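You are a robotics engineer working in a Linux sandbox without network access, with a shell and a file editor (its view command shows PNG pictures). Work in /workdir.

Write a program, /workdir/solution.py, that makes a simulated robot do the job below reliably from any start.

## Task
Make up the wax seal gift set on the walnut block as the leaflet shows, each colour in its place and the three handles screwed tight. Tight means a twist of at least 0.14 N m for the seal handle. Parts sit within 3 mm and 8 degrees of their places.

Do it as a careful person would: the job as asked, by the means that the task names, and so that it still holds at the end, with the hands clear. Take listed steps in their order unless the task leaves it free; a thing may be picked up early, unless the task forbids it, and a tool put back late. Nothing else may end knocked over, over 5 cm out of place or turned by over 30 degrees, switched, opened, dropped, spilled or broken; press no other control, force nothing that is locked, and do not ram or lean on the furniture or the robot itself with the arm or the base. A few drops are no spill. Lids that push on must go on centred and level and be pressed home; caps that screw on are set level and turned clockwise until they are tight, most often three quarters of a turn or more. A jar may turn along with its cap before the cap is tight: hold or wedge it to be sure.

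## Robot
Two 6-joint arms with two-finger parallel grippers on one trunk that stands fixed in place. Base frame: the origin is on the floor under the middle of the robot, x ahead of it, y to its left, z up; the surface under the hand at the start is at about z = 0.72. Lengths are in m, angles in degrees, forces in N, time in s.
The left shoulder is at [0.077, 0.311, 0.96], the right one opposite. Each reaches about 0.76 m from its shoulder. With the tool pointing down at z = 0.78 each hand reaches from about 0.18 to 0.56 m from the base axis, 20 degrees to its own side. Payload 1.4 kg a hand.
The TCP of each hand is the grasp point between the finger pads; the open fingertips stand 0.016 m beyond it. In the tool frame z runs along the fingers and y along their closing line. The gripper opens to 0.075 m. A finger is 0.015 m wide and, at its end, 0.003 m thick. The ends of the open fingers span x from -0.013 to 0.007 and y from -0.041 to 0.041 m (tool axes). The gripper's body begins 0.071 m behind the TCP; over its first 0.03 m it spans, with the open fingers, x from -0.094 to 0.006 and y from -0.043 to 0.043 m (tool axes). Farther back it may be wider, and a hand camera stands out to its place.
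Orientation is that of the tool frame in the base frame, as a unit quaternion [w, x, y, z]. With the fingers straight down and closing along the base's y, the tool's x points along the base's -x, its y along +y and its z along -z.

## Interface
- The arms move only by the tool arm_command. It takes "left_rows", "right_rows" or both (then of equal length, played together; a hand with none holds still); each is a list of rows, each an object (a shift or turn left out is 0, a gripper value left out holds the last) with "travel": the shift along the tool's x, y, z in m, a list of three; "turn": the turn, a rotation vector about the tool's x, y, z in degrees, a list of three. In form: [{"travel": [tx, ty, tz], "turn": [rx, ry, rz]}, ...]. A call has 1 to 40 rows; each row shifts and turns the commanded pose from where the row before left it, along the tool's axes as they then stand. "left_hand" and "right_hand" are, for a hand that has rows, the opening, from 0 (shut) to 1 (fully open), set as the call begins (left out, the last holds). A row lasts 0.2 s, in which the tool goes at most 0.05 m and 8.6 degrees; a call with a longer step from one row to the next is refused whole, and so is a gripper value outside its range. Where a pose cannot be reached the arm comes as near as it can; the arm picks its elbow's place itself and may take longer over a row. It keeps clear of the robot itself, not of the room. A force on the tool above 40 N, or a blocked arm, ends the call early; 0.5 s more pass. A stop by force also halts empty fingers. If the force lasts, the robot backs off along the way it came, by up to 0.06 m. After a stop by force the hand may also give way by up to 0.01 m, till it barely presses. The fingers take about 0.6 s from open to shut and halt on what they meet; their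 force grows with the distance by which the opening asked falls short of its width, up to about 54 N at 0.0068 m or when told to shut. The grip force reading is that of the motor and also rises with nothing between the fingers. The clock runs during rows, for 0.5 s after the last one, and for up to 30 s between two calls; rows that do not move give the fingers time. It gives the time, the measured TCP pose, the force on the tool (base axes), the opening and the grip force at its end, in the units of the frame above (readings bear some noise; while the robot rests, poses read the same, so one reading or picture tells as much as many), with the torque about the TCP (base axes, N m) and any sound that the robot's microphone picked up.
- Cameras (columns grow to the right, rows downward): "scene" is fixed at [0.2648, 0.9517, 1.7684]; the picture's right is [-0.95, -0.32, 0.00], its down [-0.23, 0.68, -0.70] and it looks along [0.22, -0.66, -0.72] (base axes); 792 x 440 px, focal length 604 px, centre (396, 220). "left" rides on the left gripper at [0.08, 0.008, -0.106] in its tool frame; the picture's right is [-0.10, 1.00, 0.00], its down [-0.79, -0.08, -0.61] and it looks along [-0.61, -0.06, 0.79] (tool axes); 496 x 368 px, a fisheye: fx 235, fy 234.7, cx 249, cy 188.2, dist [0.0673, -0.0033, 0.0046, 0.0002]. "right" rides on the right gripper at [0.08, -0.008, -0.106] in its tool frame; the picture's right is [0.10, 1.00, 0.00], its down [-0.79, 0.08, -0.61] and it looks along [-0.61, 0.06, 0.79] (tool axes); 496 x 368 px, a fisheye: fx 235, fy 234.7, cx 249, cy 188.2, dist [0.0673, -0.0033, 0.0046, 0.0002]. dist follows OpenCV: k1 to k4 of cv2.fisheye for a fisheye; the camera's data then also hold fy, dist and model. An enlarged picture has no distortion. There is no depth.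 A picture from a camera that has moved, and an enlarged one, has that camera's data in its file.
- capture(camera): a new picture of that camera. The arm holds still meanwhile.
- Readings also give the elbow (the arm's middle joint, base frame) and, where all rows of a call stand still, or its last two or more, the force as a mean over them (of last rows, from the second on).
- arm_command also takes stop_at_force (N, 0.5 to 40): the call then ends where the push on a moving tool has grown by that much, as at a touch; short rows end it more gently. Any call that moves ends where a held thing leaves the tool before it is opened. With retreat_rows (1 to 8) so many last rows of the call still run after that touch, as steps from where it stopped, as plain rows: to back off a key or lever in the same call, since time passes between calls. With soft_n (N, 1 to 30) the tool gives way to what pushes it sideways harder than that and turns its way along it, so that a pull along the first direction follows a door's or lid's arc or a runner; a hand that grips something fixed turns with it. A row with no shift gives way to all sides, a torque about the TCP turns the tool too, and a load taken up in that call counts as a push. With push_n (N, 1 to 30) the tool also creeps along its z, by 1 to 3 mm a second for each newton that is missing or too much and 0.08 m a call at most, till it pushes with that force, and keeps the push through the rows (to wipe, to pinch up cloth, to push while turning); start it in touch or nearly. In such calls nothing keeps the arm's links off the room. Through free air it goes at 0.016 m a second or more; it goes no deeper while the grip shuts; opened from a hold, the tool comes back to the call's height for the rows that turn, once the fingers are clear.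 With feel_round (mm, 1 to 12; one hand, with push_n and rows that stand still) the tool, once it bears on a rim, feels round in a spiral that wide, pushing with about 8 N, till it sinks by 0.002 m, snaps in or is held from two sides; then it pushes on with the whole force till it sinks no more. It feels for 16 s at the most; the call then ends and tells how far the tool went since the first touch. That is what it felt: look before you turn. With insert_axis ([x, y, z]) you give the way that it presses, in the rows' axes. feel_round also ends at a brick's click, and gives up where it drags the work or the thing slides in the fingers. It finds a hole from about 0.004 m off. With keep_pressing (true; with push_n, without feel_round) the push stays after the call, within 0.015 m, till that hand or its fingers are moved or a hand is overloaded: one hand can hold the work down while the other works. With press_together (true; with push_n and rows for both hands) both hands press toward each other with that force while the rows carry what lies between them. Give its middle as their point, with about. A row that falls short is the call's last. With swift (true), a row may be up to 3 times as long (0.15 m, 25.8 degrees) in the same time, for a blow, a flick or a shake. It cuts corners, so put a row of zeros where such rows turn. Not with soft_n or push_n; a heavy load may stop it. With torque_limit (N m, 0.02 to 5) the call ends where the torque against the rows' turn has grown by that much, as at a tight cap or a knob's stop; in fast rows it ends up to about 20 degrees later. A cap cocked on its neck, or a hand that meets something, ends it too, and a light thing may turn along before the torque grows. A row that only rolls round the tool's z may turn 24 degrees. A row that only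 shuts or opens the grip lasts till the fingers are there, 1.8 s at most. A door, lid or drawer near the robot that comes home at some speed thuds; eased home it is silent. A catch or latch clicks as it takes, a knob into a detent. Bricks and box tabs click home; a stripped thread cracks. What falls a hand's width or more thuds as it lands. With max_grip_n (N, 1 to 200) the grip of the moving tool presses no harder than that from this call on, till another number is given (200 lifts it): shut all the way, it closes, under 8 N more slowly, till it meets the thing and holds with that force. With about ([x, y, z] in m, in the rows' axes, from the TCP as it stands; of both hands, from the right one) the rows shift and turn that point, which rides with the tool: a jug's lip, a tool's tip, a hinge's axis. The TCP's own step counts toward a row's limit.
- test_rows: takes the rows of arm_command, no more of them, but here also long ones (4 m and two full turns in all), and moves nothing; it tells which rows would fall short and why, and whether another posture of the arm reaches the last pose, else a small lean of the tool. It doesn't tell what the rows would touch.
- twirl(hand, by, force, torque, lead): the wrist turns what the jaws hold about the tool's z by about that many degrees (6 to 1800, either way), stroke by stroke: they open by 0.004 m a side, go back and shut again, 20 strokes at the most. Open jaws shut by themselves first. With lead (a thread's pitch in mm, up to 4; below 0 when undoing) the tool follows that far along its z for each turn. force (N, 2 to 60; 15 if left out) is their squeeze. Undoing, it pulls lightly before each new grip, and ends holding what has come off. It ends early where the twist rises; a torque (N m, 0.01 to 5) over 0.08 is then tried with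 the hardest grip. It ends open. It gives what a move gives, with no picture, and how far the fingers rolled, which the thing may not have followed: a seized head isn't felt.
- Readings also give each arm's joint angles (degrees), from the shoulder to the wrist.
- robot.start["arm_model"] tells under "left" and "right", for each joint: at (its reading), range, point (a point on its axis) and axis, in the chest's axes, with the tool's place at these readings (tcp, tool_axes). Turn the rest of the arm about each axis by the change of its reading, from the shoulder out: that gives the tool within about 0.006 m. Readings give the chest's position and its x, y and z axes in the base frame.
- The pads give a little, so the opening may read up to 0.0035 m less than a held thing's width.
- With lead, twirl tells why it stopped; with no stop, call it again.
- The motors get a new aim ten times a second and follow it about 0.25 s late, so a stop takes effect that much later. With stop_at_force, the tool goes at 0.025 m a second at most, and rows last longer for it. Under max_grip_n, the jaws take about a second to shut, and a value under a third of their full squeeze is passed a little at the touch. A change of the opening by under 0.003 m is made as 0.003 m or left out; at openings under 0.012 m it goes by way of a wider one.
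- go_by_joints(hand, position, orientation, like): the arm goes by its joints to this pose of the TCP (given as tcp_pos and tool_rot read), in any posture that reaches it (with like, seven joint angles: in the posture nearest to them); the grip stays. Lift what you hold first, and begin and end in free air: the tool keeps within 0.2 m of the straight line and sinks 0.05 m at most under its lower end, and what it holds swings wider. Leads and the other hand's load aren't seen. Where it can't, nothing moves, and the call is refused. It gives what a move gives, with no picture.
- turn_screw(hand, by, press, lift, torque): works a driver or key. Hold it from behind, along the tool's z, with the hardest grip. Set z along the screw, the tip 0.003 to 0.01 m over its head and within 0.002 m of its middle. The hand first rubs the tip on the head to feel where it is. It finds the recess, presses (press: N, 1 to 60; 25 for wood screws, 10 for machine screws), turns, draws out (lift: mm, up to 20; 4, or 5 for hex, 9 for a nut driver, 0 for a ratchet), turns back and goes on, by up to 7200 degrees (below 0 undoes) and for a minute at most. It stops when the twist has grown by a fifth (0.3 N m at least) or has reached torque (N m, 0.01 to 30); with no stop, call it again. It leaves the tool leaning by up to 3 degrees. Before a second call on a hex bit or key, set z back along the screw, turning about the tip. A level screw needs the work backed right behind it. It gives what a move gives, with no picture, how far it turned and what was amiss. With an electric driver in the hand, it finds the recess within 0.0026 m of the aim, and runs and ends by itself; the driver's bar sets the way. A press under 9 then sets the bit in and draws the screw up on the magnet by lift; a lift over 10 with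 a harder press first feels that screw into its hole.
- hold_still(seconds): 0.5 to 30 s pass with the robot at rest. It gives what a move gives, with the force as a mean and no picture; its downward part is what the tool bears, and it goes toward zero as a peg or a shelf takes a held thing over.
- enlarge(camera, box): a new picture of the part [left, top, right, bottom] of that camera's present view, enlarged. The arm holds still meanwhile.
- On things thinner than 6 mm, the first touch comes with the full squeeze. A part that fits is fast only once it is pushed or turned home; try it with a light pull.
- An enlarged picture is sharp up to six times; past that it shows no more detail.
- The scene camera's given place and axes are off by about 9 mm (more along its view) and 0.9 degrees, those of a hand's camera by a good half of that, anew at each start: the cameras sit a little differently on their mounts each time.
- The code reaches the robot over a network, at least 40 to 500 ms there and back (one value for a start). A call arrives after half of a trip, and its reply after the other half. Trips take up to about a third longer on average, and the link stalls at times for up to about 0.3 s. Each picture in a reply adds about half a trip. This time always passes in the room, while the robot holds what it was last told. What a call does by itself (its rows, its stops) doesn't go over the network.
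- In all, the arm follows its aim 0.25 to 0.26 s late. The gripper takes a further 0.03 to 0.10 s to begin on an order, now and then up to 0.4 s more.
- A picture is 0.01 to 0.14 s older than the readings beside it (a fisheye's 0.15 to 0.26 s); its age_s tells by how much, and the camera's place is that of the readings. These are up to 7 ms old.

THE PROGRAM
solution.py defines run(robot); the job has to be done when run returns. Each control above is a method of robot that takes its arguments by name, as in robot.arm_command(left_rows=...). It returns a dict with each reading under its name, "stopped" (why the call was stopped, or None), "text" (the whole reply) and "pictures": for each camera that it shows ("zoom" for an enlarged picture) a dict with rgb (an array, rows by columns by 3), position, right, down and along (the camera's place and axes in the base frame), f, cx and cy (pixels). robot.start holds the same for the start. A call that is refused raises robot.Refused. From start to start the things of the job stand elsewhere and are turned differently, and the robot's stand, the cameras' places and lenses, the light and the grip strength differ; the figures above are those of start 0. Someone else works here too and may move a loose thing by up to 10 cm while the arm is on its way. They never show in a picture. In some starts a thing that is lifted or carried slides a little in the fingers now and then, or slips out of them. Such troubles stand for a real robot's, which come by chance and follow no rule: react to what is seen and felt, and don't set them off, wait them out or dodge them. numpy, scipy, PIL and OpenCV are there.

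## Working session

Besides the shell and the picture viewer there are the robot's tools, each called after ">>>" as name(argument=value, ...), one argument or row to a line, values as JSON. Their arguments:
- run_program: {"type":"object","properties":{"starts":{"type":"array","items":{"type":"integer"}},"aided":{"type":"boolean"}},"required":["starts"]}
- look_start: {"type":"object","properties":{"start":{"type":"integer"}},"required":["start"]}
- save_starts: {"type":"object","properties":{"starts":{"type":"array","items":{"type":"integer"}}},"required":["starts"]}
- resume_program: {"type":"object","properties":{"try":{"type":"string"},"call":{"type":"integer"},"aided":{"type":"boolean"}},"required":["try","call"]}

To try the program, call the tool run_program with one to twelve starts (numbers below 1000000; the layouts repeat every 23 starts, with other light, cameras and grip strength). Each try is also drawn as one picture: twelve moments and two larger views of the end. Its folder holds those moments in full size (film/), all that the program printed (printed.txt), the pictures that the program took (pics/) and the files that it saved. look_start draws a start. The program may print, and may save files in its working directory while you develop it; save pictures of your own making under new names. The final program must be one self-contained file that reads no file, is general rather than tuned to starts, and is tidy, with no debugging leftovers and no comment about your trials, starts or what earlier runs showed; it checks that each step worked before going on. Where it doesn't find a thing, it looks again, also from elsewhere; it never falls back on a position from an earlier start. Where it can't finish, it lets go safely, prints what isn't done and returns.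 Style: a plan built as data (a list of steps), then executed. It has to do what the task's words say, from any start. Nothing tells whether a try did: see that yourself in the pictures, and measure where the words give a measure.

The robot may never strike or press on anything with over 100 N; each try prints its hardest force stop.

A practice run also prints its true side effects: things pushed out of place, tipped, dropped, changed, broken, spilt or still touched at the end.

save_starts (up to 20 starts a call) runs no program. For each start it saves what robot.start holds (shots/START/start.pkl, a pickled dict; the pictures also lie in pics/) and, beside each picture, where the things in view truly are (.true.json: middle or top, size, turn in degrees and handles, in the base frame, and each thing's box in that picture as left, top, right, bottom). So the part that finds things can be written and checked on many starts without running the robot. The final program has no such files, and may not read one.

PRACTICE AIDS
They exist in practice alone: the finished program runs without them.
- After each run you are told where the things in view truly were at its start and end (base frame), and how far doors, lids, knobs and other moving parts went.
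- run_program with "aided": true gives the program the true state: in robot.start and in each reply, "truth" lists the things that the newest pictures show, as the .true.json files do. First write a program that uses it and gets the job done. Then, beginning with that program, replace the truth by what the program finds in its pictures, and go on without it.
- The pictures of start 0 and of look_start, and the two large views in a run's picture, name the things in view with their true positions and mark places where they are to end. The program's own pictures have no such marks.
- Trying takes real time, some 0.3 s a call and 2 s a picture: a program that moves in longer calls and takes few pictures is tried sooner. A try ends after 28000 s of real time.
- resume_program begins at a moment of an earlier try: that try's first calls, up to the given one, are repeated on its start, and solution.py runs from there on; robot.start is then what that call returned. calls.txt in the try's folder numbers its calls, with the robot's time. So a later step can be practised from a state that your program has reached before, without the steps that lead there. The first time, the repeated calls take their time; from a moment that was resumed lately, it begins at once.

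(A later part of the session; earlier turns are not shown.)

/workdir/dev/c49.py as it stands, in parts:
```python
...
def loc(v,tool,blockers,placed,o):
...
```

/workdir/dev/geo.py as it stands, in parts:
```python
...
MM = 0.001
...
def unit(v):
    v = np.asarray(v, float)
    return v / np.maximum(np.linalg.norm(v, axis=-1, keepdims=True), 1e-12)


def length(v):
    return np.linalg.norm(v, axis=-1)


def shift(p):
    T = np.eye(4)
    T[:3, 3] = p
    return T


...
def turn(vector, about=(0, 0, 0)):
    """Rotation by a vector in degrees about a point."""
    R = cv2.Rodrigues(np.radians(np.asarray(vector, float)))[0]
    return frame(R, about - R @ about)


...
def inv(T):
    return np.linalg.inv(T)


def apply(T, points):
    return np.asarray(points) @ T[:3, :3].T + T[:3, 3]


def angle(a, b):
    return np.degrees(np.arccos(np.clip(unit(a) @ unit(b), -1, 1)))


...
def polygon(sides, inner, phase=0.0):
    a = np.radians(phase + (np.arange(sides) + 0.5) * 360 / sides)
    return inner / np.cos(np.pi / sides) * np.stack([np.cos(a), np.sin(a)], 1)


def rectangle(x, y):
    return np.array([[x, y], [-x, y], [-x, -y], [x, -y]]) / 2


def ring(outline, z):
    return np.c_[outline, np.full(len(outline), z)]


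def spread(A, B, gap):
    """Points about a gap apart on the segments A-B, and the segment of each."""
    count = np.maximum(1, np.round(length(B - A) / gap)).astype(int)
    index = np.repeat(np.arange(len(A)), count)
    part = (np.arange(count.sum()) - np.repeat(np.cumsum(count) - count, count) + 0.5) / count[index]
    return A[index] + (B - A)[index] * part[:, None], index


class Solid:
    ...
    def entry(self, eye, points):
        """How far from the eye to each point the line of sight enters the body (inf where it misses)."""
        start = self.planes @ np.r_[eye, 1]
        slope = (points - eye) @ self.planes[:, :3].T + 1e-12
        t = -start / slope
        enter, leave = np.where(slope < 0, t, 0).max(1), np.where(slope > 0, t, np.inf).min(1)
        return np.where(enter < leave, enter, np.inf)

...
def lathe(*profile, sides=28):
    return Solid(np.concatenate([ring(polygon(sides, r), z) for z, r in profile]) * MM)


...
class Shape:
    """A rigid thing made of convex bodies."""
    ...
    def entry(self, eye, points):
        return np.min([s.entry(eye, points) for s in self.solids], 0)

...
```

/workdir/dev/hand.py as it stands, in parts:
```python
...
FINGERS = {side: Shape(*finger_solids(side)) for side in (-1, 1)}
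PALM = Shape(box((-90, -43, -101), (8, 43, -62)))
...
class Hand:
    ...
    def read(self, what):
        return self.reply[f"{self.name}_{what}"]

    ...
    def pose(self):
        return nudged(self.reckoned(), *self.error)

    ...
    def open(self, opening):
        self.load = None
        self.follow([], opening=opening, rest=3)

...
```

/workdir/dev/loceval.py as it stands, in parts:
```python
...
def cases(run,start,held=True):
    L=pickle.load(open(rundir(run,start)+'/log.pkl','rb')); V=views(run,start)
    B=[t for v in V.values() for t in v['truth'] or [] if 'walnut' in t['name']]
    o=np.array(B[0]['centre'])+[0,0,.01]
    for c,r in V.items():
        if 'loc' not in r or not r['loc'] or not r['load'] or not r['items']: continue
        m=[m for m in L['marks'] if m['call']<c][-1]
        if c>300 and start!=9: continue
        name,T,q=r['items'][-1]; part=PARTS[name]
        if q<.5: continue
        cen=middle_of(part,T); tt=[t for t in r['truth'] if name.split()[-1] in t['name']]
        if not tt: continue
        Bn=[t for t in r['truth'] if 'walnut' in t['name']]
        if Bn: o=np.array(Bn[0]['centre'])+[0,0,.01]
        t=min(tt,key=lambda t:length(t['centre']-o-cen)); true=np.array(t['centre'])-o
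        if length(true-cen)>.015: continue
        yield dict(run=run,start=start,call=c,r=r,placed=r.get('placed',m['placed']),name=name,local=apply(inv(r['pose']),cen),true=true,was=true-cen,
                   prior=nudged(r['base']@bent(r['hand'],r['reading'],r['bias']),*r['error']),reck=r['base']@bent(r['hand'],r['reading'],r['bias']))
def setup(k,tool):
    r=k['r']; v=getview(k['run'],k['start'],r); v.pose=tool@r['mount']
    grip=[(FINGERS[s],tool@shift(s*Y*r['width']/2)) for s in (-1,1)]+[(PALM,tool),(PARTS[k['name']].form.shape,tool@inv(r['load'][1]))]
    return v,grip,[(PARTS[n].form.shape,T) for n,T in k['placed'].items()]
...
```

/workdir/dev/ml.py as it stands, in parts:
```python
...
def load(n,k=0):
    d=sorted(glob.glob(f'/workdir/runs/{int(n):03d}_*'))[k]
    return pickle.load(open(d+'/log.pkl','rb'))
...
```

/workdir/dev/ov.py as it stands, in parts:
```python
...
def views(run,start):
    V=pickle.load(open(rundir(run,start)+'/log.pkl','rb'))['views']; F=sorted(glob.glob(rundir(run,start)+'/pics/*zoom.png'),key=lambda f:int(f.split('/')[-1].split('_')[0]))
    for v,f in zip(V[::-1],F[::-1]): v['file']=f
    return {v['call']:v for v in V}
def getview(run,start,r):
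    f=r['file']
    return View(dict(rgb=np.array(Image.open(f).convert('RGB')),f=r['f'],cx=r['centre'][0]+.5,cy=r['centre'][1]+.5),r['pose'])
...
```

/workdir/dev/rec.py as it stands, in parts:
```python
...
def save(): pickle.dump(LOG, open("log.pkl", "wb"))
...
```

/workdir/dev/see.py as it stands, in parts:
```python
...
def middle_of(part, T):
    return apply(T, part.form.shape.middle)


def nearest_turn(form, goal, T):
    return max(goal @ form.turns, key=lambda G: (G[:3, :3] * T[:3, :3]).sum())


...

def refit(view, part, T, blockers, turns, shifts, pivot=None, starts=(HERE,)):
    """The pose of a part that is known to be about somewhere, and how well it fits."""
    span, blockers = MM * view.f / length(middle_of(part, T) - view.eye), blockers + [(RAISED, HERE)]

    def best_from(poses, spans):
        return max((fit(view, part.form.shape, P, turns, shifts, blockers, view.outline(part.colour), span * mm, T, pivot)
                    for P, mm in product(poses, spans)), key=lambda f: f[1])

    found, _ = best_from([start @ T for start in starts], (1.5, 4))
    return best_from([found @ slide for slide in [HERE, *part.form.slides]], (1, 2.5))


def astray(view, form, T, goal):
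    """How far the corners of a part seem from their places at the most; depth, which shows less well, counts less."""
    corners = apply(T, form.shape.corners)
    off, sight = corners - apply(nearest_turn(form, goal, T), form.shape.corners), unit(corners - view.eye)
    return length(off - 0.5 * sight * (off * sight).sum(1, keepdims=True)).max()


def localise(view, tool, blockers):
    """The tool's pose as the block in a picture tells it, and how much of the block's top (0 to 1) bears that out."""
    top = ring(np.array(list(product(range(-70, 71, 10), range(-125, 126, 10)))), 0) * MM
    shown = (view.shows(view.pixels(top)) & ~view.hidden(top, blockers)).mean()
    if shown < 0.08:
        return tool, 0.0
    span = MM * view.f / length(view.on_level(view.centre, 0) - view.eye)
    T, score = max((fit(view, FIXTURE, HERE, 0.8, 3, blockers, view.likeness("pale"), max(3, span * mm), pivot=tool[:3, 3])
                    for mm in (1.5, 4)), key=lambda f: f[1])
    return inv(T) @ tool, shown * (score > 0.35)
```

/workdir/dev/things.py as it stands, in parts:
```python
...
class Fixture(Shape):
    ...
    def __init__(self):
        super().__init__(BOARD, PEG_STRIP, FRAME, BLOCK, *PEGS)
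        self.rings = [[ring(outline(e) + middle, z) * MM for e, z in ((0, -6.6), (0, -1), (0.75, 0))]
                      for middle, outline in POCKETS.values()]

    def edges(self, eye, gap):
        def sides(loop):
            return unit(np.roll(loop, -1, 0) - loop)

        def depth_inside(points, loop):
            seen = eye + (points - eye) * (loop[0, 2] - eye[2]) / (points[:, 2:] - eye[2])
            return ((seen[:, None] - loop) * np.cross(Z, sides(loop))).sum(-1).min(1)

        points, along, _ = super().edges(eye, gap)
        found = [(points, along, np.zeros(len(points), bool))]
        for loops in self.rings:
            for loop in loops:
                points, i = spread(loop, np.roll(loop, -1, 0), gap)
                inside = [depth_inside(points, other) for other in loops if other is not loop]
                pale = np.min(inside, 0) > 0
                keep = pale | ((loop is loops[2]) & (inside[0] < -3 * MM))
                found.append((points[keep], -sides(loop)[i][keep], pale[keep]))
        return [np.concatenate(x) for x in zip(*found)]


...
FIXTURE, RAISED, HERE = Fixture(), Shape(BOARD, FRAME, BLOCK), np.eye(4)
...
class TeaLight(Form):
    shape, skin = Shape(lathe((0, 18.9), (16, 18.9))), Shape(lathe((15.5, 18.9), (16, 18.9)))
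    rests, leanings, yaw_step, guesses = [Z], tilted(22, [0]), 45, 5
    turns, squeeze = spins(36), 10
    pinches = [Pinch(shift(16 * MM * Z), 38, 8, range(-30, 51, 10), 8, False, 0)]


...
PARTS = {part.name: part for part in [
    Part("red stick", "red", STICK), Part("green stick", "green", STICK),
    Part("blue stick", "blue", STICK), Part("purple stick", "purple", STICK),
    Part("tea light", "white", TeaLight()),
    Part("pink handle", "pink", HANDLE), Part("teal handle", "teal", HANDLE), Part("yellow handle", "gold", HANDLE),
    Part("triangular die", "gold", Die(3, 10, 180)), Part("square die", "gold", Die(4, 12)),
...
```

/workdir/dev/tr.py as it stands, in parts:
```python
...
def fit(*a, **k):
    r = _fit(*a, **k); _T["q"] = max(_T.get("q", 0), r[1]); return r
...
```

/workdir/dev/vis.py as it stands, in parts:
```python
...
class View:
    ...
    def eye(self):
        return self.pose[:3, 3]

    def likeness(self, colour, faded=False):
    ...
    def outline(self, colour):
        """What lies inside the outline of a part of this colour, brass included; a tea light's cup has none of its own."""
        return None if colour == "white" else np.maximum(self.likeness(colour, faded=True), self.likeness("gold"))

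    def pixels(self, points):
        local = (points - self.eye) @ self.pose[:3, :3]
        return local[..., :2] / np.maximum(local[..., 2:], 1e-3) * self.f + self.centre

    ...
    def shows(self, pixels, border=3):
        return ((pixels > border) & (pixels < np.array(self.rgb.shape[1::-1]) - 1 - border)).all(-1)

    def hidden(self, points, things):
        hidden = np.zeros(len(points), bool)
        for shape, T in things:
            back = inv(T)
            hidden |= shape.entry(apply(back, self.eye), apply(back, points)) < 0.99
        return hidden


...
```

View /tmp/m.png

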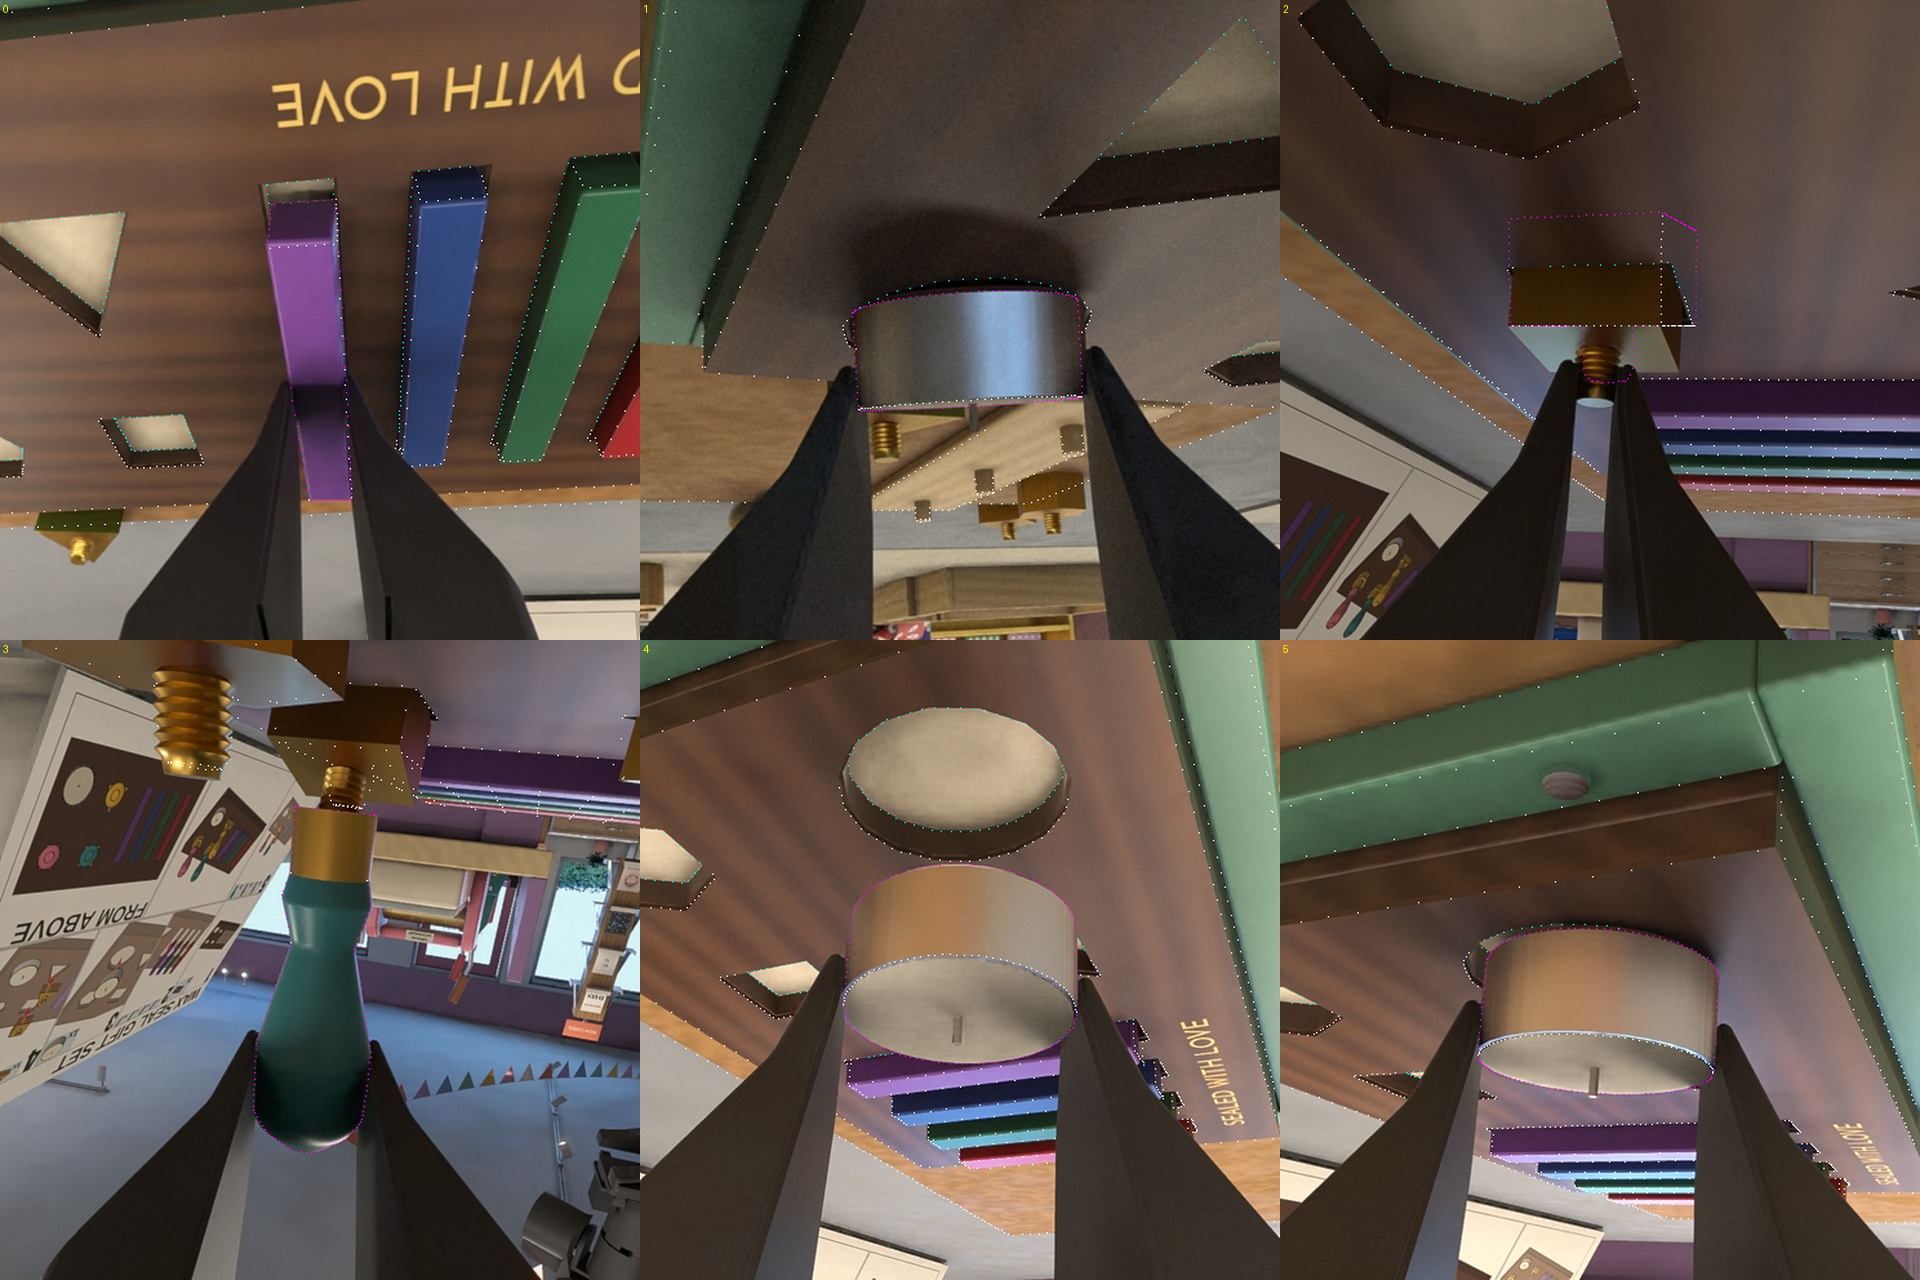

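```bash
cd /workdir/dev; sed -i "s|        if length(true-cen)>.015: continue|        if 'triang' in name: true=true-T[:3,:3]@(nearest_turn(part.form,HERE,HERE)[:3,:3]@[0,0,0]); cands=[true-(T@S)[:3,:3]@[.005,0,0] for S in part.form.turns]; true=min(cands,key=lambda p:length(p-cen))\n        if length(true-cen)>.015: continue|" loceval.py; OMP_NUM_THREADS=1 python3 loceval.py; cat > c51.py <<'E'
from c49 import *
R=((1.5,-10.3),(26,-19)); o=dict(parts=1,rings=R,ring=6)
last=None; rows=[]
for k in K:
    V=views(23,k['start']) if last!=k['start'] else V; last=k['start']
    cs=sorted(V); i=cs.index(k['call']); j=i
    while V[cs[j-1]]['load'] and V[cs[j-1]]['load'][0]==k['name']: j-=1
    if i-j not in (1,2): continue
    hold0=V[cs[j]]['load'][1]; part=PARTS[k['name']]
    tool=k['reck']; v,grip,placed=setup(k,tool); T,q=loc(v,tool,grip,placed,o); cam=T@k['r']['mount']
    s=unit(k['true']-cam[:3,3]); r=T[:3,1]; u=np.cross(s,r); B=np.array([s,u,r])*1000
    a=B@(k['true']-middle_of(part,T@inv(hold0))); b=B@(k['true']-apply(cam,k['local']))
    print(k['start'],k['call'],'%-14s'%k['name'],'planned',a,'seen',b,'elev %.0f'%np.degrees(np.arcsin(-s[2])),'q%.2f'%q); rows.append((k['name'].split()[-1],a,b))
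for n in ('stick','light','die','handle'):
    A=np.array([np.r_[a,b] for m,a,b in rows if m==n]); print(n,len(A),A.mean(0),A.std(0))
E
OMP_NUM_THREADS=1 python3 c51.py
```

```text
156 {'name': 'square seal die', 'centre': [0.613, -0.254, 0.741], 'size': [0.024, 0.024, 0.025], 'yaw': 72.0, 'tilt': 0, 'foot_top_z': [0.729, 0.754]}
[ 0.56 -0.21 -0.37] [1.42 1.54 1.64] [1.26 3.13 5.26 6.03 8.32]
0 51 red stick      planned [-0.14 -2.5   0.11] seen [ 0.18  0.09 -0.03] elev 45 q0.73
0 53 red stick      planned [-0.24 -3.1   0.38] seen [ 0.19 -0.53  0.12] elev 45 q0.66
0 71 green stick    planned [ 2.06 -1.3   0.12] seen [-0.04 -0.21 -0.08] elev 30 q0.62
0 73 green stick    planned [ 1.48 -0.88  0.12] seen [-1.08  0.27  0.01] elev 30 q0.59
0 105 blue stick     planned [ 2.49 -0.64 -0.09] seen [ 2.53 -0.22  0.1 ] elev 23 q0.50
0 107 blue stick     planned [ 1.75 -0.91 -0.63] seen [ 2.97 -0.55 -0.36] elev 22 q0.47
0 140 blue stick     planned [ 2.58 -2.48  0.23] seen [ 1.67  1.25 -0.04] elev 44 q0.56
0 142 blue stick     planned [ 2.36 -3.69 -0.09] seen [ 1.58  0.01 -0.35] elev 45 q0.50
0 158 purple stick   planned [ 1.4  -1.9   0.08] seen [ 5.37 -0.66 -0.8 ] elev 43 q0.53
0 160 purple stick   planned [ 1.7  -1.91  1.04] seen [ 5.45 -0.7   0.24] elev 43 q0.49
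0 179 tea light      planned [-1.02 -1.06  0.18] seen [-2.11 -0.79  0.17] elev 31 q0.47
0 181 tea light      planned [-1.22 -0.85 -0.05] seen [-2.55 -0.61 -0.07] elev 30 q0.35
0 198 square die     planned [-0.93 -0.34 -0.52] seen [ 0.71 -0.05 -0.5 ] elev 18 q0.50
0 200 square die     planned [-1.12 -0.31  0.55] seen [ 0.49 -0.01  0.59] elev 19 q0.50
0 216 hexagonal die  planned [ 0.8  -0.7   0.07] seen [1.16 0.61 0.04] elev 27 q0.54
0 218 hexagonal die  planned [-0.46 -1.17 -0.05] seen [-0.15  0.1  -0.08] elev 28 q0.37
0 234 triangular die planned [ 1.51  0.34 -0.01] seen [ 1.   -0.1   0.08] elev 18 q0.52
0 236 triangular die planned [1.85 0.79 0.61] seen [1.29 0.35 0.71] elev 18 q0.48
0 259 teal handle    planned [ 4.15  1.01 -0.6 ] seen [ 1.8  -0.11 -0.8 ] elev 11 q0.45
0 261 teal handle    planned [ 2.27  0.82 -0.82] seen [-0.37 -0.37 -1.03] elev 11 q0.45
1 51 red stick      planned [ 1.82 -0.74 -0.34] seen [-0.67 -0.22 -0.24] elev 30 q0.67
1 53 red stick      planned [ 1.12 -0.53 -0.3 ] seen [-1.1  -0.01 -0.21] elev 30 q0.64
1 69 green stick    planned [ 3.52 -2.69  0.18] seen [ 0.25 -0.24  0.07] elev 44 q0.65
1 71 green stick    planned [ 3.24 -3.01  0.02] seen [ 0.07 -0.58 -0.04] elev 44 q0.59
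1 89 blue stick     planned [ 2.25 -0.42  0.58] seen [0.29 0.16 0.44] elev 30 q0.55
1 91 blue stick     planned [ 2.28 -0.79 -0.09] seen [ 0.72 -0.22 -0.24] elev 30 q0.56
1 107 purple stick   planned [ 2.66 -1.71  0.03] seen [ 0.6  -0.16 -0.2 ] elev 30 q0.52
1 109 purple stick   planned [ 2.47 -1.17 -0.17] seen [ 0.7   0.37 -0.39] elev 30 q0.51
1 127 tea light      planned [ 0.32 -1.05  0.14] seen [-2.43  0.15  0.24] elev 20 q0.55
1 129 tea light      planned [ 0.48 -1.91 -0.33] seen [-3.14 -0.78 -0.12] elev 20 q0.46
1 147 tea light      planned [ 0.94  0.37 -0.01] seen [-2.71 -0.51 -0.28] elev 39 q0.55
1 149 tea light      planned [ 0.25  0.47 -0.65] seen [-2.47 -0.39 -0.67] elev 38 q0.44
1 165 square die     planned [-0.15 -2.92 -0.28] seen [ 0.83 -0.02 -0.29] elev 31 q0.43
1 167 square die     planned [-0.47 -2.8  -0.84] seen [ 0.64  0.05 -0.86] elev 32 q0.45
1 183 hexagonal die  planned [ 2.58 -1.38 -0.78] seen [ 1.21  0.15 -0.76] elev 30 q0.52
1 185 hexagonal die  planned [ 0.72 -1.47 -1.65] seen [-0.19 -0.02 -1.65] elev 31 q0.40
1 201 triangular die planned [-0.57 -0.57 -0.44] seen [-0.1   0.2  -0.41] elev 40 q0.40
1 203 triangular die planned [-0.26 -0.81 -0.83] seen [ 0.35 -0.01 -0.77] elev 41 q0.36
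1 223 teal handle    planned [ 1.42 -0.63 -1.33] seen [ 0.36 -0.68 -1.7 ] elev -6 q0.58
1 225 teal handle    planned [ 1.07  0.03 -0.55] seen [-0.13  0.01 -0.99] elev -6 q0.54
2 51 red stick      planned [-0.6  -1.53  0.11] seen [ 0.37  0.05 -0.06] elev 43 q0.71
2 53 red stick      planned [-0.77 -2.26  0.12] seen [ 0.66 -0.71 -0.24] elev 43 q0.65
2 69 green stick    planned [-1.06 -0.51 -0.3 ] seen [ 0.04 -0.38 -0.23] elev 43 q0.61
2 71 green stick    planned [-1.04 -0.52 -0.31] seen [ 0.22 -0.4  -0.2 ] elev 42 q0.59
2 112 blue stick     planned [1.74 0.8  0.01] seen [ 1.12 -0.04  0.19] elev 50 q0.57
2 114 blue stick     planned [ 1.31  0.95 -0.22] seen [ 1.35 -0.04 -0.19] elev 49 q0.52
2 130 purple stick   planned [-2.09 -4.4   0.27] seen [ 0.18 -1.04  0.34] elev 30 q0.53
2 132 purple stick   planned [-1.9  -3.57  0.43] seen [-0.28 -0.18  0.65] elev 30 q0.50
2 152 tea light      planned [-0.95 -0.77 -0.56] seen [-2.21  0.02 -0.26] elev 29 q0.48
2 154 tea light      planned [-1.19 -1.1   0.14] seen [-2.07 -0.5   0.54] elev 30 q0.37
2 171 square die     planned [-1.08 -2.38 -0.98] seen [ 0.66 -0.6  -0.96] elev 20 q0.53
2 173 square die     planned [-1.07 -1.66 -0.36] seen [ 0.81  0.12 -0.33] elev 20 q0.54
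2 199 hexagonal die  planned [ 0.29 -2.67 -0.29] seen [ 0.43 -0.14 -0.27] elev 30 q0.39
2 201 hexagonal die  planned [-0.25 -2.13 -0.21] seen [ 0.18  0.37 -0.17] elev 30 q0.32
2 217 triangular die planned [ 0.67 -0.04 -0.23] seen [ 0.48  0.55 -0.29] elev 20 q0.43
2 219 triangular die planned [-0.38 -0.23 -0.43] seen [-0.66  0.37 -0.49] elev 20 q0.40
2 257 teal handle    planned [ 2.03 -0.54 -1.86] seen [ 1.03 -0.67 -2.14] elev 4 q0.44
2 259 teal handle    planned [ 2.01 -0.62 -0.44] seen [ 1.13 -0.73 -0.68] elev 4 q0.51
5 51 red stick      planned [ 2.48 -1.6   0.57] seen [0.27 0.22 0.25] elev 41 q0.73
5 53 red stick      planned [ 2.05 -1.93  0.1 ] seen [ 0.39 -0.2  -0.28] elev 42 q0.67
5 69 green stick    planned [-0.5  -2.31  0.5 ] seen [-0.43 -0.01  0.6 ] elev 29 q0.61
5 71 green stick    planned [-0.99 -2.44  0.02] seen [-1.34 -0.09  0.48] elev 29 q0.57
5 88 blue stick     planned [-2.28  1.33  0.51] seen [1.53 0.13 0.39] elev 37 q0.47
5 90 blue stick     planned [-2.55  1.18  0.01] seen [ 1.79 -0.04 -0.06] elev 37 q0.46
5 107 purple stick   planned [ 2.2  -1.29  0.84] seen [ 1.37 -0.1   0.5 ] elev 29 q0.54
5 109 purple stick   planned [ 2.46 -1.18  0.74] seen [ 2.61 -0.04  0.3 ] elev 28 q0.49
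5 153 tea light      planned [-2.05 -0.68 -0.65] seen [-4.03 -0.16 -1.01] elev 28 q0.57
5 155 tea light      planned [-2.13 -0.16 -0.47] seen [-2.5   0.31 -0.56] elev 30 q0.48
5 175 square die     planned [ 0.04 -0.34 -0.63] seen [ 0.79  0.52 -0.68] elev 28 q0.46
5 177 square die     planned [-0.48 -0.46 -0.44] seen [ 0.46  0.34 -0.49] elev 29 q0.46
5 199 hexagonal die  planned [ 1.44 -2.12  0.03] seen [ 2.32 -0.15  0.09] elev 30 q0.51
5 201 hexagonal die  planned [-0.59 -1.41 -1.07] seen [ 0.4   0.56 -0.98] elev 30 q0.39
5 221 triangular die planned [ 2.21 -2.09  0.19] seen [ 0.12 -0.03  0.1 ] elev 40 q0.42
5 223 triangular die planned [ 1.87 -2.76 -0.57] seen [-0.13 -0.73 -0.67] elev 41 q0.34
5 243 teal handle    planned [ 1.06 -1.38 -0.13] seen [ 0.27 -1.03 -0.48] elev 69 q0.47
5 245 teal handle    planned [ 0.84 -0.53 -0.26] seen [-0.11 -0.19 -0.6 ] elev 69 q0.45
5 280 teal handle    planned [ 1.45 -0.56 -1.11] seen [-0.21 -0.48 -1.09] elev 4 q0.53
5 282 teal handle    planned [ 2.11 -0.93 -0.87] seen [ 0.34 -0.85 -0.87] elev 6 q0.51
stick 34 [ 0.98 -1.46  0.13  0.87 -0.15  0.01] [1.73 1.35 0.36 1.52 0.39 0.32]
light 10 [-0.66 -0.67 -0.23 -2.62 -0.33 -0.2 ] [1.03 0.69 0.32 0.55 0.37 0.44]
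die 24 [ 0.26 -1.24 -0.38  0.55  0.1  -0.38] [1.1  1.05 0.5  0.6  0.33 0.51]
handle 10 [ 1.84 -0.33 -0.8   0.41 -0.51 -1.04] [0.9  0.71 0.5  0.67 0.32 0.49]
```

```bash
cd /workdir/dev; mkdir -p old/v023; cp geo.py vis.py things.py hand.py see.py plan.py work.py job.py tr.py old/v023/
python3 - <<'E'
import re
def sub(f,a,b,n=1):
    s=open(f).read(); assert s.count(a)>=1,(f,a); open(f,'w').write(s.replace(a,b) if n==0 else s.replace(a,b,n))
sub('things.py','''Shape(lathe((0, 18.9), (16, 18.9))), Shape(lathe((15.5, 18.9), (16, 18.9)))''','''Shape(lathe((0, 18.55), (15.8, 18.55))), Shape(lathe((15.3, 18.55), (15.8, 18.55)))''')
sub('things.py','''        found = [(points, along, np.zeros(len(points), bool))]
''','''        found = [(points, along, np.zeros(len(points), bool))]
        for loop in self.feet:
            points, i = spread(loop, np.roll(loop, -1, 0), 3 * gap)
            keep = RAISED.entry(eye, points) > 0.99
            found.append((points[keep], sides(loop)[i][keep], np.zeros(keep.sum(), bool)))
''')
sub('things.py','''        self.rings = [[ring''','''        self.feet = [ring(rectangle(151.5, 261.5), -10.3) * MM, ring(rectangle(176, 286), -19) * MM]
        self.rings = [[ring''')
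s=open('see.py').read(); i=s.index('def refit'); 
s=s[:i]+'''def refit(view, part, T, blockers, turns, shifts, pivot=None, starts=(HERE,)):
    """The pose of a part that is known to be about somewhere, and how well it fits."""
    span, blockers = MM * view.f / length(middle_of(part, T) - view.eye), blockers + [(RAISED, HERE)]

    def best_from(poses, spans):
        return max((fit(view, part.form.shape, P, turns, shifts, blockers, view.outline(part.colour), span * mm, T, pivot)
                    for P, mm in product(poses, spans)), key=lambda f: f[1])

    found, _ = best_from([start @ T for start in starts], (1.5, 4))
    return best_from([found @ slide for slide in [HERE, *part.form.slides]], (1, 2.5))


def in_fingers(view, part, T, tool, blockers):
    """The pose of a held part and how well it fits. That it has swung or slid is believed only if that fits better."""
    closing, pads = tool[:3, 1], apply(tool, 10 * MM * Z)
    across, spin, pivot = np.outer(closing, closing), np.outer(T[:3, 2], T[:3, 2]), apply(inv(T), pads)
    best = refit(view, part, T, blockers, FIRM * (np.eye(3) + 5 * spin), FIRM * (1.5 * np.eye(3) - 0.5 * across), pivot)
    slid = [shift(tool[:3, :3] @ [x * MM, 0, z * MM]) @ turn(closing * swung, pads)
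            for x, z in ((0, 0), (7, 0), (-7, 0), (0, 6)) for swung in (0, 15, -15)]
    for starts, enough, margin in (([HERE], 0.9, MARG), (slid, 0.55, 0.12)):
        if best[1] < enough:
            other = refit(view, part, T, blockers, 1.5 * np.eye(3) + 7 * (across + spin), 3 * np.eye(3) - 2 * across, pivot, starts)
            best = other if other[1] > best[1] + margin else best
    return best


def astray(view, form, T, goal):
    """How far the corners of a part seem from their places at the most; depth, which shows less well, counts less."""
    corners = apply(T, form.shape.corners)
    off, sight = corners - apply(nearest_turn(form, goal, T), form.shape.corners), unit(corners - view.eye)
    return length(off - 0.5 * sight * (off * sight).sum(1, keepdims=True)).max()


class Landmarks:
    """The edges that a picture should show of the fixture and of the parts that are in their places."""
    middle = np.zeros(3)

    def __init__(self, view, placed, blockers, gap):
        found, fixture = [], (FIXTURE, HERE)
        for thing in [fixture, *placed]:
            shape, T = thing
            points, along, pale = shape.edges(apply(inv(T), view.eye), gap)
            points, along = apply(T, points), along @ T[:3, :3].T
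            keep = view.shows(view.pixels(points)) & ((points[:, 2] > 0.5 * MM) | (thing is fixture))
            keep[keep] = ~view.hidden(points[keep], blockers + [other for other in placed if other is not thing])
            found.append((points[keep], along[keep], pale[keep] & (thing is fixture)))
        self.found = [np.concatenate(x) for x in zip(*found)]

    def edges(self, eye, gap):
        return self.found


def localise(view, tool, point, placed, blockers):
    """The tool's pose as the set in a picture tells it, and how much of the block's top (0 to 1) bears that out."""
    top = ring(np.array(list(product(range(-70, 71, 10), range(-125, 126, 10)))), 0) * MM
    shown = (view.shows(view.pixels(top)) & ~view.hidden(top, blockers)).mean()
    if shown < 0.08:
        return tool, 0.0
    span, pale = MM * view.f / length(point - view.eye), view.likeness("pale")
    marks = Landmarks(view, placed, blockers, 5 * MM / span)
    starts = [(0, 0, 1.5), (0, 0, 4), *ring(polygon(6, 4), 2)]
    T, score = max((fit(view, marks, shift(view.pose[:3, :2] @ [x, y] * MM), 0.8, 3, [], pale, max(3, span * mm), HERE, tool[:3, 3])
                    for x, y, mm in starts), key=lambda f: f[1])
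    return inv(T) @ tool, shown * (score > 0.3)
FIRM, MARG = 0.5, 0.04
'''
open('see.py','w').write(s)
E
cat > c52.py <<'E'
from loceval import *
import sys
K=pickle.load(open('/tmp/K.pkl','rb')); byc={(k['start'],k['call']):k for k in K}
try: LOC=pickle.load(open('/tmp/LOC.pkl','rb'))
except Exception:
    LOC={}
    for k in K:
        tool=k['reck']; v,grip,placed=setup(k,tool); LOC[k['start'],k['call']]=localise(v,tool,middle_of(PARTS[k['name']],tool@inv(k['r']['load'][1])),placed,grip)
    pickle.dump(LOC,open('/tmp/LOC.pkl','wb'))
for FIRM,MARG in eval(sys.argv[1]):
    rows=[]; t0=time.time()
    for s in (0,1,2,5):
        V=views(23,s); hold=None; prev=None
        for c in sorted(V):
            r=V[c]
            if c>300: break
            if not r['load']: hold=None; continue
            name=r['load'][0]; part=PARTS[name]
            if hold is None: hold=r['load'][1]; n=0
            k=byc.get((s,c)); tool=LOC[s,c][0] if k and LOC[s,c][1] else r['pose']@inv(r['mount'])
            v=getview(23,s,r); v.pose=tool@r['mount']
            grip=[(FINGERS[x],tool@shift(x*Y*r['width']/2)) for x in (-1,1)]+[(PALM,tool)]+([(PARTS[m].form.shape,T) for m,T in k['placed'].items()] if k else [])
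            T,q=in_fingers(v,part,tool@inv(hold),tool,grip); hold=inv(T)@tool; n+=1
            if k and LOC[s,c][1]:
                sg=unit(k['true']-v.eye); rr=tool[:3,1]; B=np.array([sg,np.cross(sg,rr),rr])*1000; e=B@(k['true']-middle_of(part,T))
                tt=min([t for t in r['truth'] if name.split()[-1] in t['name']],key=lambda t:length(np.array(t['centre'])[2]-.748-k['true'][2])+0*1)
                rows.append((name.split()[-1],e))
                if length(e)>2.5 and len(sys.argv)>2: print('   ',s,c,name,n,e,'q%.2f'%q,'tilt %.1f'%angle(T[:3,2],Z))
    print(FIRM,MARG,'%.0fs'%(time.time()-t0))
    for n in ('stick','light','die','handle'):
        A=np.array([e for m,e in rows if m==n]); print('  ',n,len(A),A.mean(0),A.std(0),np.percentile(length(A),[50,90,100]),flush=True)
E
export OMP_NUM_THREADS=1; python3 c52.py "[(.5,.04)]" v; (python3 c52.py "[(.3,.04),(.3,.08)]" > /tmp/a.txt &  python3 c52.py "[(.15,.06),(3,.0)]" > /tmp/b.txt; wait); cat /tmp/a.txt /tmp/b.txt
```

```text
Traceback (most recent call last):
  File "/workdir/dev/c52.py", line 26, in <module>
    tt=min([t for t in r['truth'] if name.split()[-1] in t['name']],key=lambda t:length(np.array(t['centre'])[2]-.748-k['true'][2])+0*1)
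  File "/workdir/dev/c52.py", line 26, in <lambda>
    tt=min([t for t in r['truth'] if name.split()[-1] in t['name']],key=lambda t:length(np.array(t['centre'])[2]-.748-k['true'][2])+0*1)
                                                                                 ~~~~~~^^^^^^^^^^^^^^^^^^^^^^^^^^^^^^^^^^^^^^^^^^^^
  File "<string>", line 24, in length
numpy.exceptions.AxisError: axis -1 is out of bounds for array of dimension 0
Traceback (most recent call last):
  File "/workdir/dev/c52.py", line 26, in <module>
    tt=min([t for t in r['truth'] if name.split()[-1] in t['name']],key=lambda t:length(np.array(t['centre'])[2]-.748-k['true'][2])+0*1)
  File "/workdir/dev/c52.py", line 26, in <lambda>
    tt=min([t for t in r['truth'] if name.split()[-1] in t['name']],key=lambda t:length(np.array(t['centre'])[2]-.748-k['true'][2])+0*1)
                                                                                 ~~~~~~^^^^^^^^^^^^^^^^^^^^^^^^^^^^^^^^^^^^^^^^^^^^
  File "<string>", line 24, in length
numpy.exceptions.AxisError: axis -1 is out of bounds for array of dimension 0
Traceback (most recent call last):
  File "/workdir/dev/c52.py", line 26, in <module>
    tt=min([t for t in r['truth'] if name.split()[-1] in t['name']],key=lambda t:length(np.array(t['centre'])[2]-.748-k['true'][2])+0*1)
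  File "/workdir/dev/c52.py", line 26, in <lambda>
    tt=min([t for t in r['truth'] if name.split()[-1] in t['name']],key=lambda t:length(np.array(t['centre'])[2]-.748-k['true'][2])+0*1)
                                                                                 ~~~~~~^^^^^^^^^^^^^^^^^^^^^^^^^^^^^^^^^^^^^^^^^^^^
  File "<string>", line 24, in length
numpy.exceptions.AxisError: axis -1 is out of bounds for array of dimension 0
```

```bash
cd /workdir/dev; sed -i '/^                tt=min/d' c52.py; export OMP_NUM_THREADS=1; python3 c52.py "[(.5,.04)]" v; (python3 c52.py "[(.3,.04),(.3,.08)]" > /tmp/a.txt &  python3 c52.py "[(.15,.06),(3,.0)]" > /tmp/b.txt; wait); cat /tmp/a.txt /tmp/b.txt
```

```text
    0 113 blue stick 6 [ 2.8  -0.55  0.5 ] q0.82 tilt 0.6
    0 115 blue stick 7 [ 2.59 -0.42  0.01] q0.80 tilt 1.9
    0 138 blue stick 1 [2.68 0.44 0.14] q0.88 tilt 0.2
    0 156 purple stick 1 [ 2.43 -0.17  1.56] q0.76 tilt 2.6
    0 158 purple stick 2 [ 5.08 -0.69 -0.71] q0.72 tilt 0.3
    0 160 purple stick 3 [ 5.49 -0.71  0.25] q0.72 tilt 0.2
    0 162 purple stick 4 [ 3.85  0.12 -0.06] q0.68 tilt 1.7
    0 259 teal handle 2 [ 2.56 -0.43 -1.02] q0.83 tilt 0.9
    1 131 tea light 4 [-3.   -0.87 -0.08] q0.80 tilt 14.0
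    2 215 triangular die 1 [-5.7   1.99  2.32] q0.69 tilt 0.5
    5 115 purple stick 6 [ 3.01 -0.05 -0.44] q0.72 tilt 2.9
    5 117 purple stick 7 [ 2.76 -0.49 -0.05] q0.73 tilt 0.9
    5 119 purple stick 8 [ 2.94 -0.47  0.18] q0.72 tilt 0.4
    5 159 tea light 5 [-3.54 -0.08  0.05] q0.83 tilt 1.5
    5 161 tea light 6 [-3.56 -0.08 -0.5 ] q0.88 tilt 0.3
    5 219 triangular die 1 [ 2.32 -0.89  0.35] q0.67 tilt 1.2
0.5 0.04 46s
   stick 64 [ 0.88 -0.13  0.04] [1.47 0.42 0.37] [0.93 2.86 5.55]
   light 19 [-0.31 -0.33 -0.07] [1.57 0.31 0.5 ] [0.88 3.21 3.59]
   die 41 [ 0.43  0.21 -0.22] [1.24 0.47 0.63] [1.03 1.85 6.46]
   handle 32 [ 0.38 -0.42 -0.67] [0.68 0.35 0.52] [1.15 1.74 2.79]
0.3 0.04 46s
   stick 64 [ 0.88 -0.13  0.04] [1.47 0.42 0.37] [0.93 2.86 5.55]
   light 19 [-0.31 -0.33 -0.07] [1.57 0.31 0.5 ] [0.88 3.21 3.59]
   die 41 [ 0.43  0.21 -0.22] [1.24 0.47 0.63] [1.03 1.85 6.46]
   handle 32 [ 0.38 -0.42 -0.67] [0.68 0.35 0.52] [1.15 1.74 2.79]
0.3 0.08 43s
   stick 64 [ 0.88 -0.13  0.04] [1.47 0.42 0.37] [0.93 2.86 5.55]
   light 19 [-0.31 -0.33 -0.07] [1.57 0.31 0.5 ] [0.88 3.21 3.59]
   die 41 [ 0.43  0.21 -0.22] [1.24 0.47 0.63] [1.03 1.85 6.46]
   handle 32 [ 0.38 -0.42 -0.67] [0.68 0.35 0.52] [1.15 1.74 2.79]
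0.15 0.06 47s
   stick 64 [ 0.88 -0.13  0.04] [1.47 0.42 0.37] [0.93 2.86 5.55]
   light 19 [-0.31 -0.33 -0.07] [1.57 0.31 0.5 ] [0.88 3.21 3.59]
   die 41 [ 0.43  0.21 -0.22] [1.24 0.47 0.63] [1.03 1.85 6.46]
   handle 32 [ 0.38 -0.42 -0.67] [0.68 0.35 0.52] [1.15 1.74 2.79]
3 0.0 45s
   stick 64 [ 0.88 -0.13  0.04] [1.47 0.42 0.37] [0.93 2.86 5.55]
   light 19 [-0.31 -0.33 -0.07] [1.57 0.31 0.5 ] [0.88 3.21 3.59]
   die 41 [ 0.43  0.21 -0.22] [1.24 0.47 0.63] [1.03 1.85 6.46]
   handle 32 [ 0.38 -0.42 -0.67] [0.68 0.35 0.52] [1.15 1.74 2.79]
```

```bash
cd /workdir/dev; sed -i 's/^    rows=\[\]; t0=time.time()/    import lib; lib.FIRM,lib.MARG=FIRM,MARG; rows=[]; t0=time.time()/' c52.py; export OMP_NUM_THREADS=1; (python3 c52.py "[(.25,.04),(.25,.1)]" v > /tmp/a.txt &  python3 c52.py "[(.12,.06),(3,.0)]" > /tmp/b.txt; wait); cat /tmp/a.txt /tmp/b.txt
```

```text
    0 111 blue stick 5 [ 2.87 -0.06  0.03] q0.82 tilt 0.4
    0 113 blue stick 6 [ 2.7  -0.55  0.46] q0.79 tilt 0.7
    0 156 purple stick 1 [ 2.43 -0.17  1.56] q0.76 tilt 2.6
    0 158 purple stick 2 [ 5.04 -0.71 -0.68] q0.72 tilt 0.3
    0 160 purple stick 3 [ 5.39 -0.7   0.31] q0.75 tilt 0.5
    0 162 purple stick 4 [ 2.86  0.21 -0.01] q0.77 tilt 1.6
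    0 259 teal handle 2 [ 2.8  -0.35 -1.01] q0.82 tilt 0.6
    1 131 tea light 4 [-3.03 -0.87 -0.07] q0.80 tilt 14.0
    2 215 triangular die 1 [-5.51  1.97  2.32] q0.68 tilt 0.6
    5 86 blue stick 1 [ 2.96 -1.06  0.48] q0.82 tilt 1.4
    5 115 purple stick 6 [ 3.03 -0.05 -0.45] q0.72 tilt 2.9
    5 117 purple stick 7 [ 2.98 -0.49 -0.06] q0.72 tilt 1.1
    5 119 purple stick 8 [ 3.04 -0.46  0.15] q0.72 tilt 0.4
    5 159 tea light 5 [-3.69 -0.09  0.  ] q0.84 tilt 1.5
    5 161 tea light 6 [-3.14 -0.08 -0.43] q0.90 tilt 0.8
0.25 0.04 54s
   stick 64 [ 0.83 -0.13  0.05] [1.53 0.42 0.39] [1.18 2.88 5.45]
   light 19 [-0.52 -0.35 -0.08] [1.4  0.32 0.51] [0.77 3.16 3.7 ]
   die 41 [ 0.36  0.21 -0.22] [1.2  0.46 0.63] [0.98 1.95 6.3 ]
   handle 32 [ 0.43 -0.44 -0.66] [0.68 0.34 0.53] [1.06 1.68 3.  ]
    0 105 blue stick 2 [ 2.66 -0.23  0.12] q0.80 tilt 0.8
    0 113 blue stick 6 [ 2.77 -0.55  0.5 ] q0.82 tilt 0.6
    0 115 blue stick 7 [ 2.49 -0.44  0.01] q0.80 tilt 1.8
    0 156 purple stick 1 [ 2.43 -0.17  1.56] q0.76 tilt 2.6
    0 158 purple stick 2 [ 5.04 -0.71 -0.68] q0.72 tilt 0.3
    0 160 purple stick 3 [ 5.39 -0.7   0.31] q0.75 tilt 0.5
    0 162 purple stick 4 [ 2.86  0.21 -0.01] q0.77 tilt 1.6
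    0 259 teal handle 2 [ 2.8  -0.35 -1.01] q0.82 tilt 0.6
    1 131 tea light 4 [-3.03 -0.87 -0.07] q0.80 tilt 14.0
    2 215 triangular die 1 [-5.51  1.97  2.32] q0.68 tilt 0.6
    5 86 blue stick 1 [ 2.96 -1.06  0.48] q0.82 tilt 1.4
    5 115 purple stick 6 [ 2.93 -0.05 -0.44] q0.72 tilt 2.9
    5 117 purple stick 7 [ 2.89 -0.49 -0.05] q0.73 tilt 1.1
    5 119 purple stick 8 [ 2.96 -0.46  0.16] q0.72 tilt 0.4
    5 159 tea light 5 [-3.64 -0.09  0.04] q0.83 tilt 1.5
    5 161 tea light 6 [-3.8  -0.09 -0.53] q0.82 tilt 0.1
0.25 0.1 39s
   stick 64 [ 0.69 -0.13  0.07] [1.53 0.43 0.38] [1.03 2.88 5.45]
   light 19 [-0.66 -0.38 -0.04] [1.41 0.31 0.51] [0.89 3.25 3.84]
   die 41 [ 0.36  0.2  -0.22] [1.2  0.46 0.63] [0.98 1.95 6.3 ]
   handle 32 [ 0.4  -0.43 -0.66] [0.7  0.37 0.52] [1.1  1.76 3.  ]
0.12 0.06 48s
   stick 64 [ 0.64 -0.12  0.04] [1.51 0.43 0.39] [1.   2.96 5.45]
   light 19 [-0.59 -0.35 -0.1 ] [1.34 0.32 0.52] [0.77 3.11 3.88]
   die 41 [ 0.28  0.21 -0.23] [1.21 0.46 0.63] [0.88 1.97 6.12]
   handle 32 [ 0.29 -0.44 -0.67] [0.71 0.34 0.53] [1.07 1.64 3.03]
3 0.0 44s
   stick 64 [ 0.98 -0.12  0.02] [1.32 0.4  0.42] [1.19 2.98 3.92]
   light 19 [-0.41 -0.32 -0.03] [1.67 0.32 0.49] [1.03 3.19 4.31]
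   die 41 [ 0.4   0.2  -0.22] [1.24 0.47 0.63] [1.01 1.72 6.59]
   handle 32 [ 0.34 -0.43 -0.67] [0.69 0.33 0.5 ] [1.04 1.8  2.74]
```

```bash
cd /workdir/dev; cat > c53.py <<'E'
from loceval import *
import sys
K=pickle.load(open('/tmp/K.pkl','rb')); LOC=pickle.load(open('/tmp/LOC.pkl','rb'))
want=[tuple(map(int,a.split(':'))) for a in sys.argv[1:]]; ims=[]
for k in K:
    if (k['start'],k['call']) not in want: continue
    tool=LOC[k['start'],k['call']][0]; v,grip,placed=setup(k,tool); part=PARTS[k['name']]
    P=v.pose@inv(k['r']['pose'])@k['r']['items'][-1][1]
    P1,q1=in_fingers(v,part,P,tool,grip[:3]+placed)
    Q=shift(k['true']-middle_of(part,P1))@P1; Q,q2=fit(v,part.form.shape,Q,.5,.3,grip[:3]+placed+[(RAISED,HERE)],v.outline(part.colour),3)
    print(k['start'],k['call'],q1,(k['true']-middle_of(part,P1))*1000,q2,(k['true']-middle_of(part,Q))*1000)
    px=v.pixels(apply(P1,part.form.shape.corners)); lo=(px.min(0)-15).astype(int).clip(0); hi=(px.max(0)+15).astype(int); hi[1]=min(hi[1],lo[1]+200)
    for T in (P1,Q):
        im=np.array(Image.fromarray(v.rgb).resize((v.rgb.shape[1]*4,v.rgb.shape[0]*4),Image.BICUBIC))
        pts=apply(T,part.form.shape.edges(apply(inv(T),v.eye),.001)[0])
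        for p in v.pixels(pts): cv2.circle(im,tuple(np.int32(4*p+2)),1,(0,255,0),-1)
        ims.append(im[4*lo[1]:4*hi[1],4*lo[0]:4*hi[0]])
H=max(i.shape[0] for i in ims); W=sum(i.shape[1] for i in ims); m=np.zeros((H,W,3),np.uint8); x=0
for i in ims: m[:i.shape[0],x:x+i.shape[1]]=i; x+=i.shape[1]
Image.fromarray(m).save('/tmp/m.png'); print(m.shape)
E
OMP_NUM_THREADS=1 python3 c53.py 0:160 5:117; cp /tmp/m.png /tmp/m1.png; OMP_NUM_THREADS=1 python3 c53.py 5:159
```

```text
0 160 0.7404617688142172 [ 3.52  0.1  -4.21] 0.5573253600645712 [0.43 0.42 0.18]
5 117 0.7360031813901147 [ 1.73  0.   -1.62] 0.6689245895501607 [ 0.11  0.16 -0.34]
(800, 1648, 3)
5 159 0.8391313566288944 [-1.74 -3.18  1.16] 0.7209761344661715 [-0.24 -0.6   0.23]
(632, 1712, 3)
```

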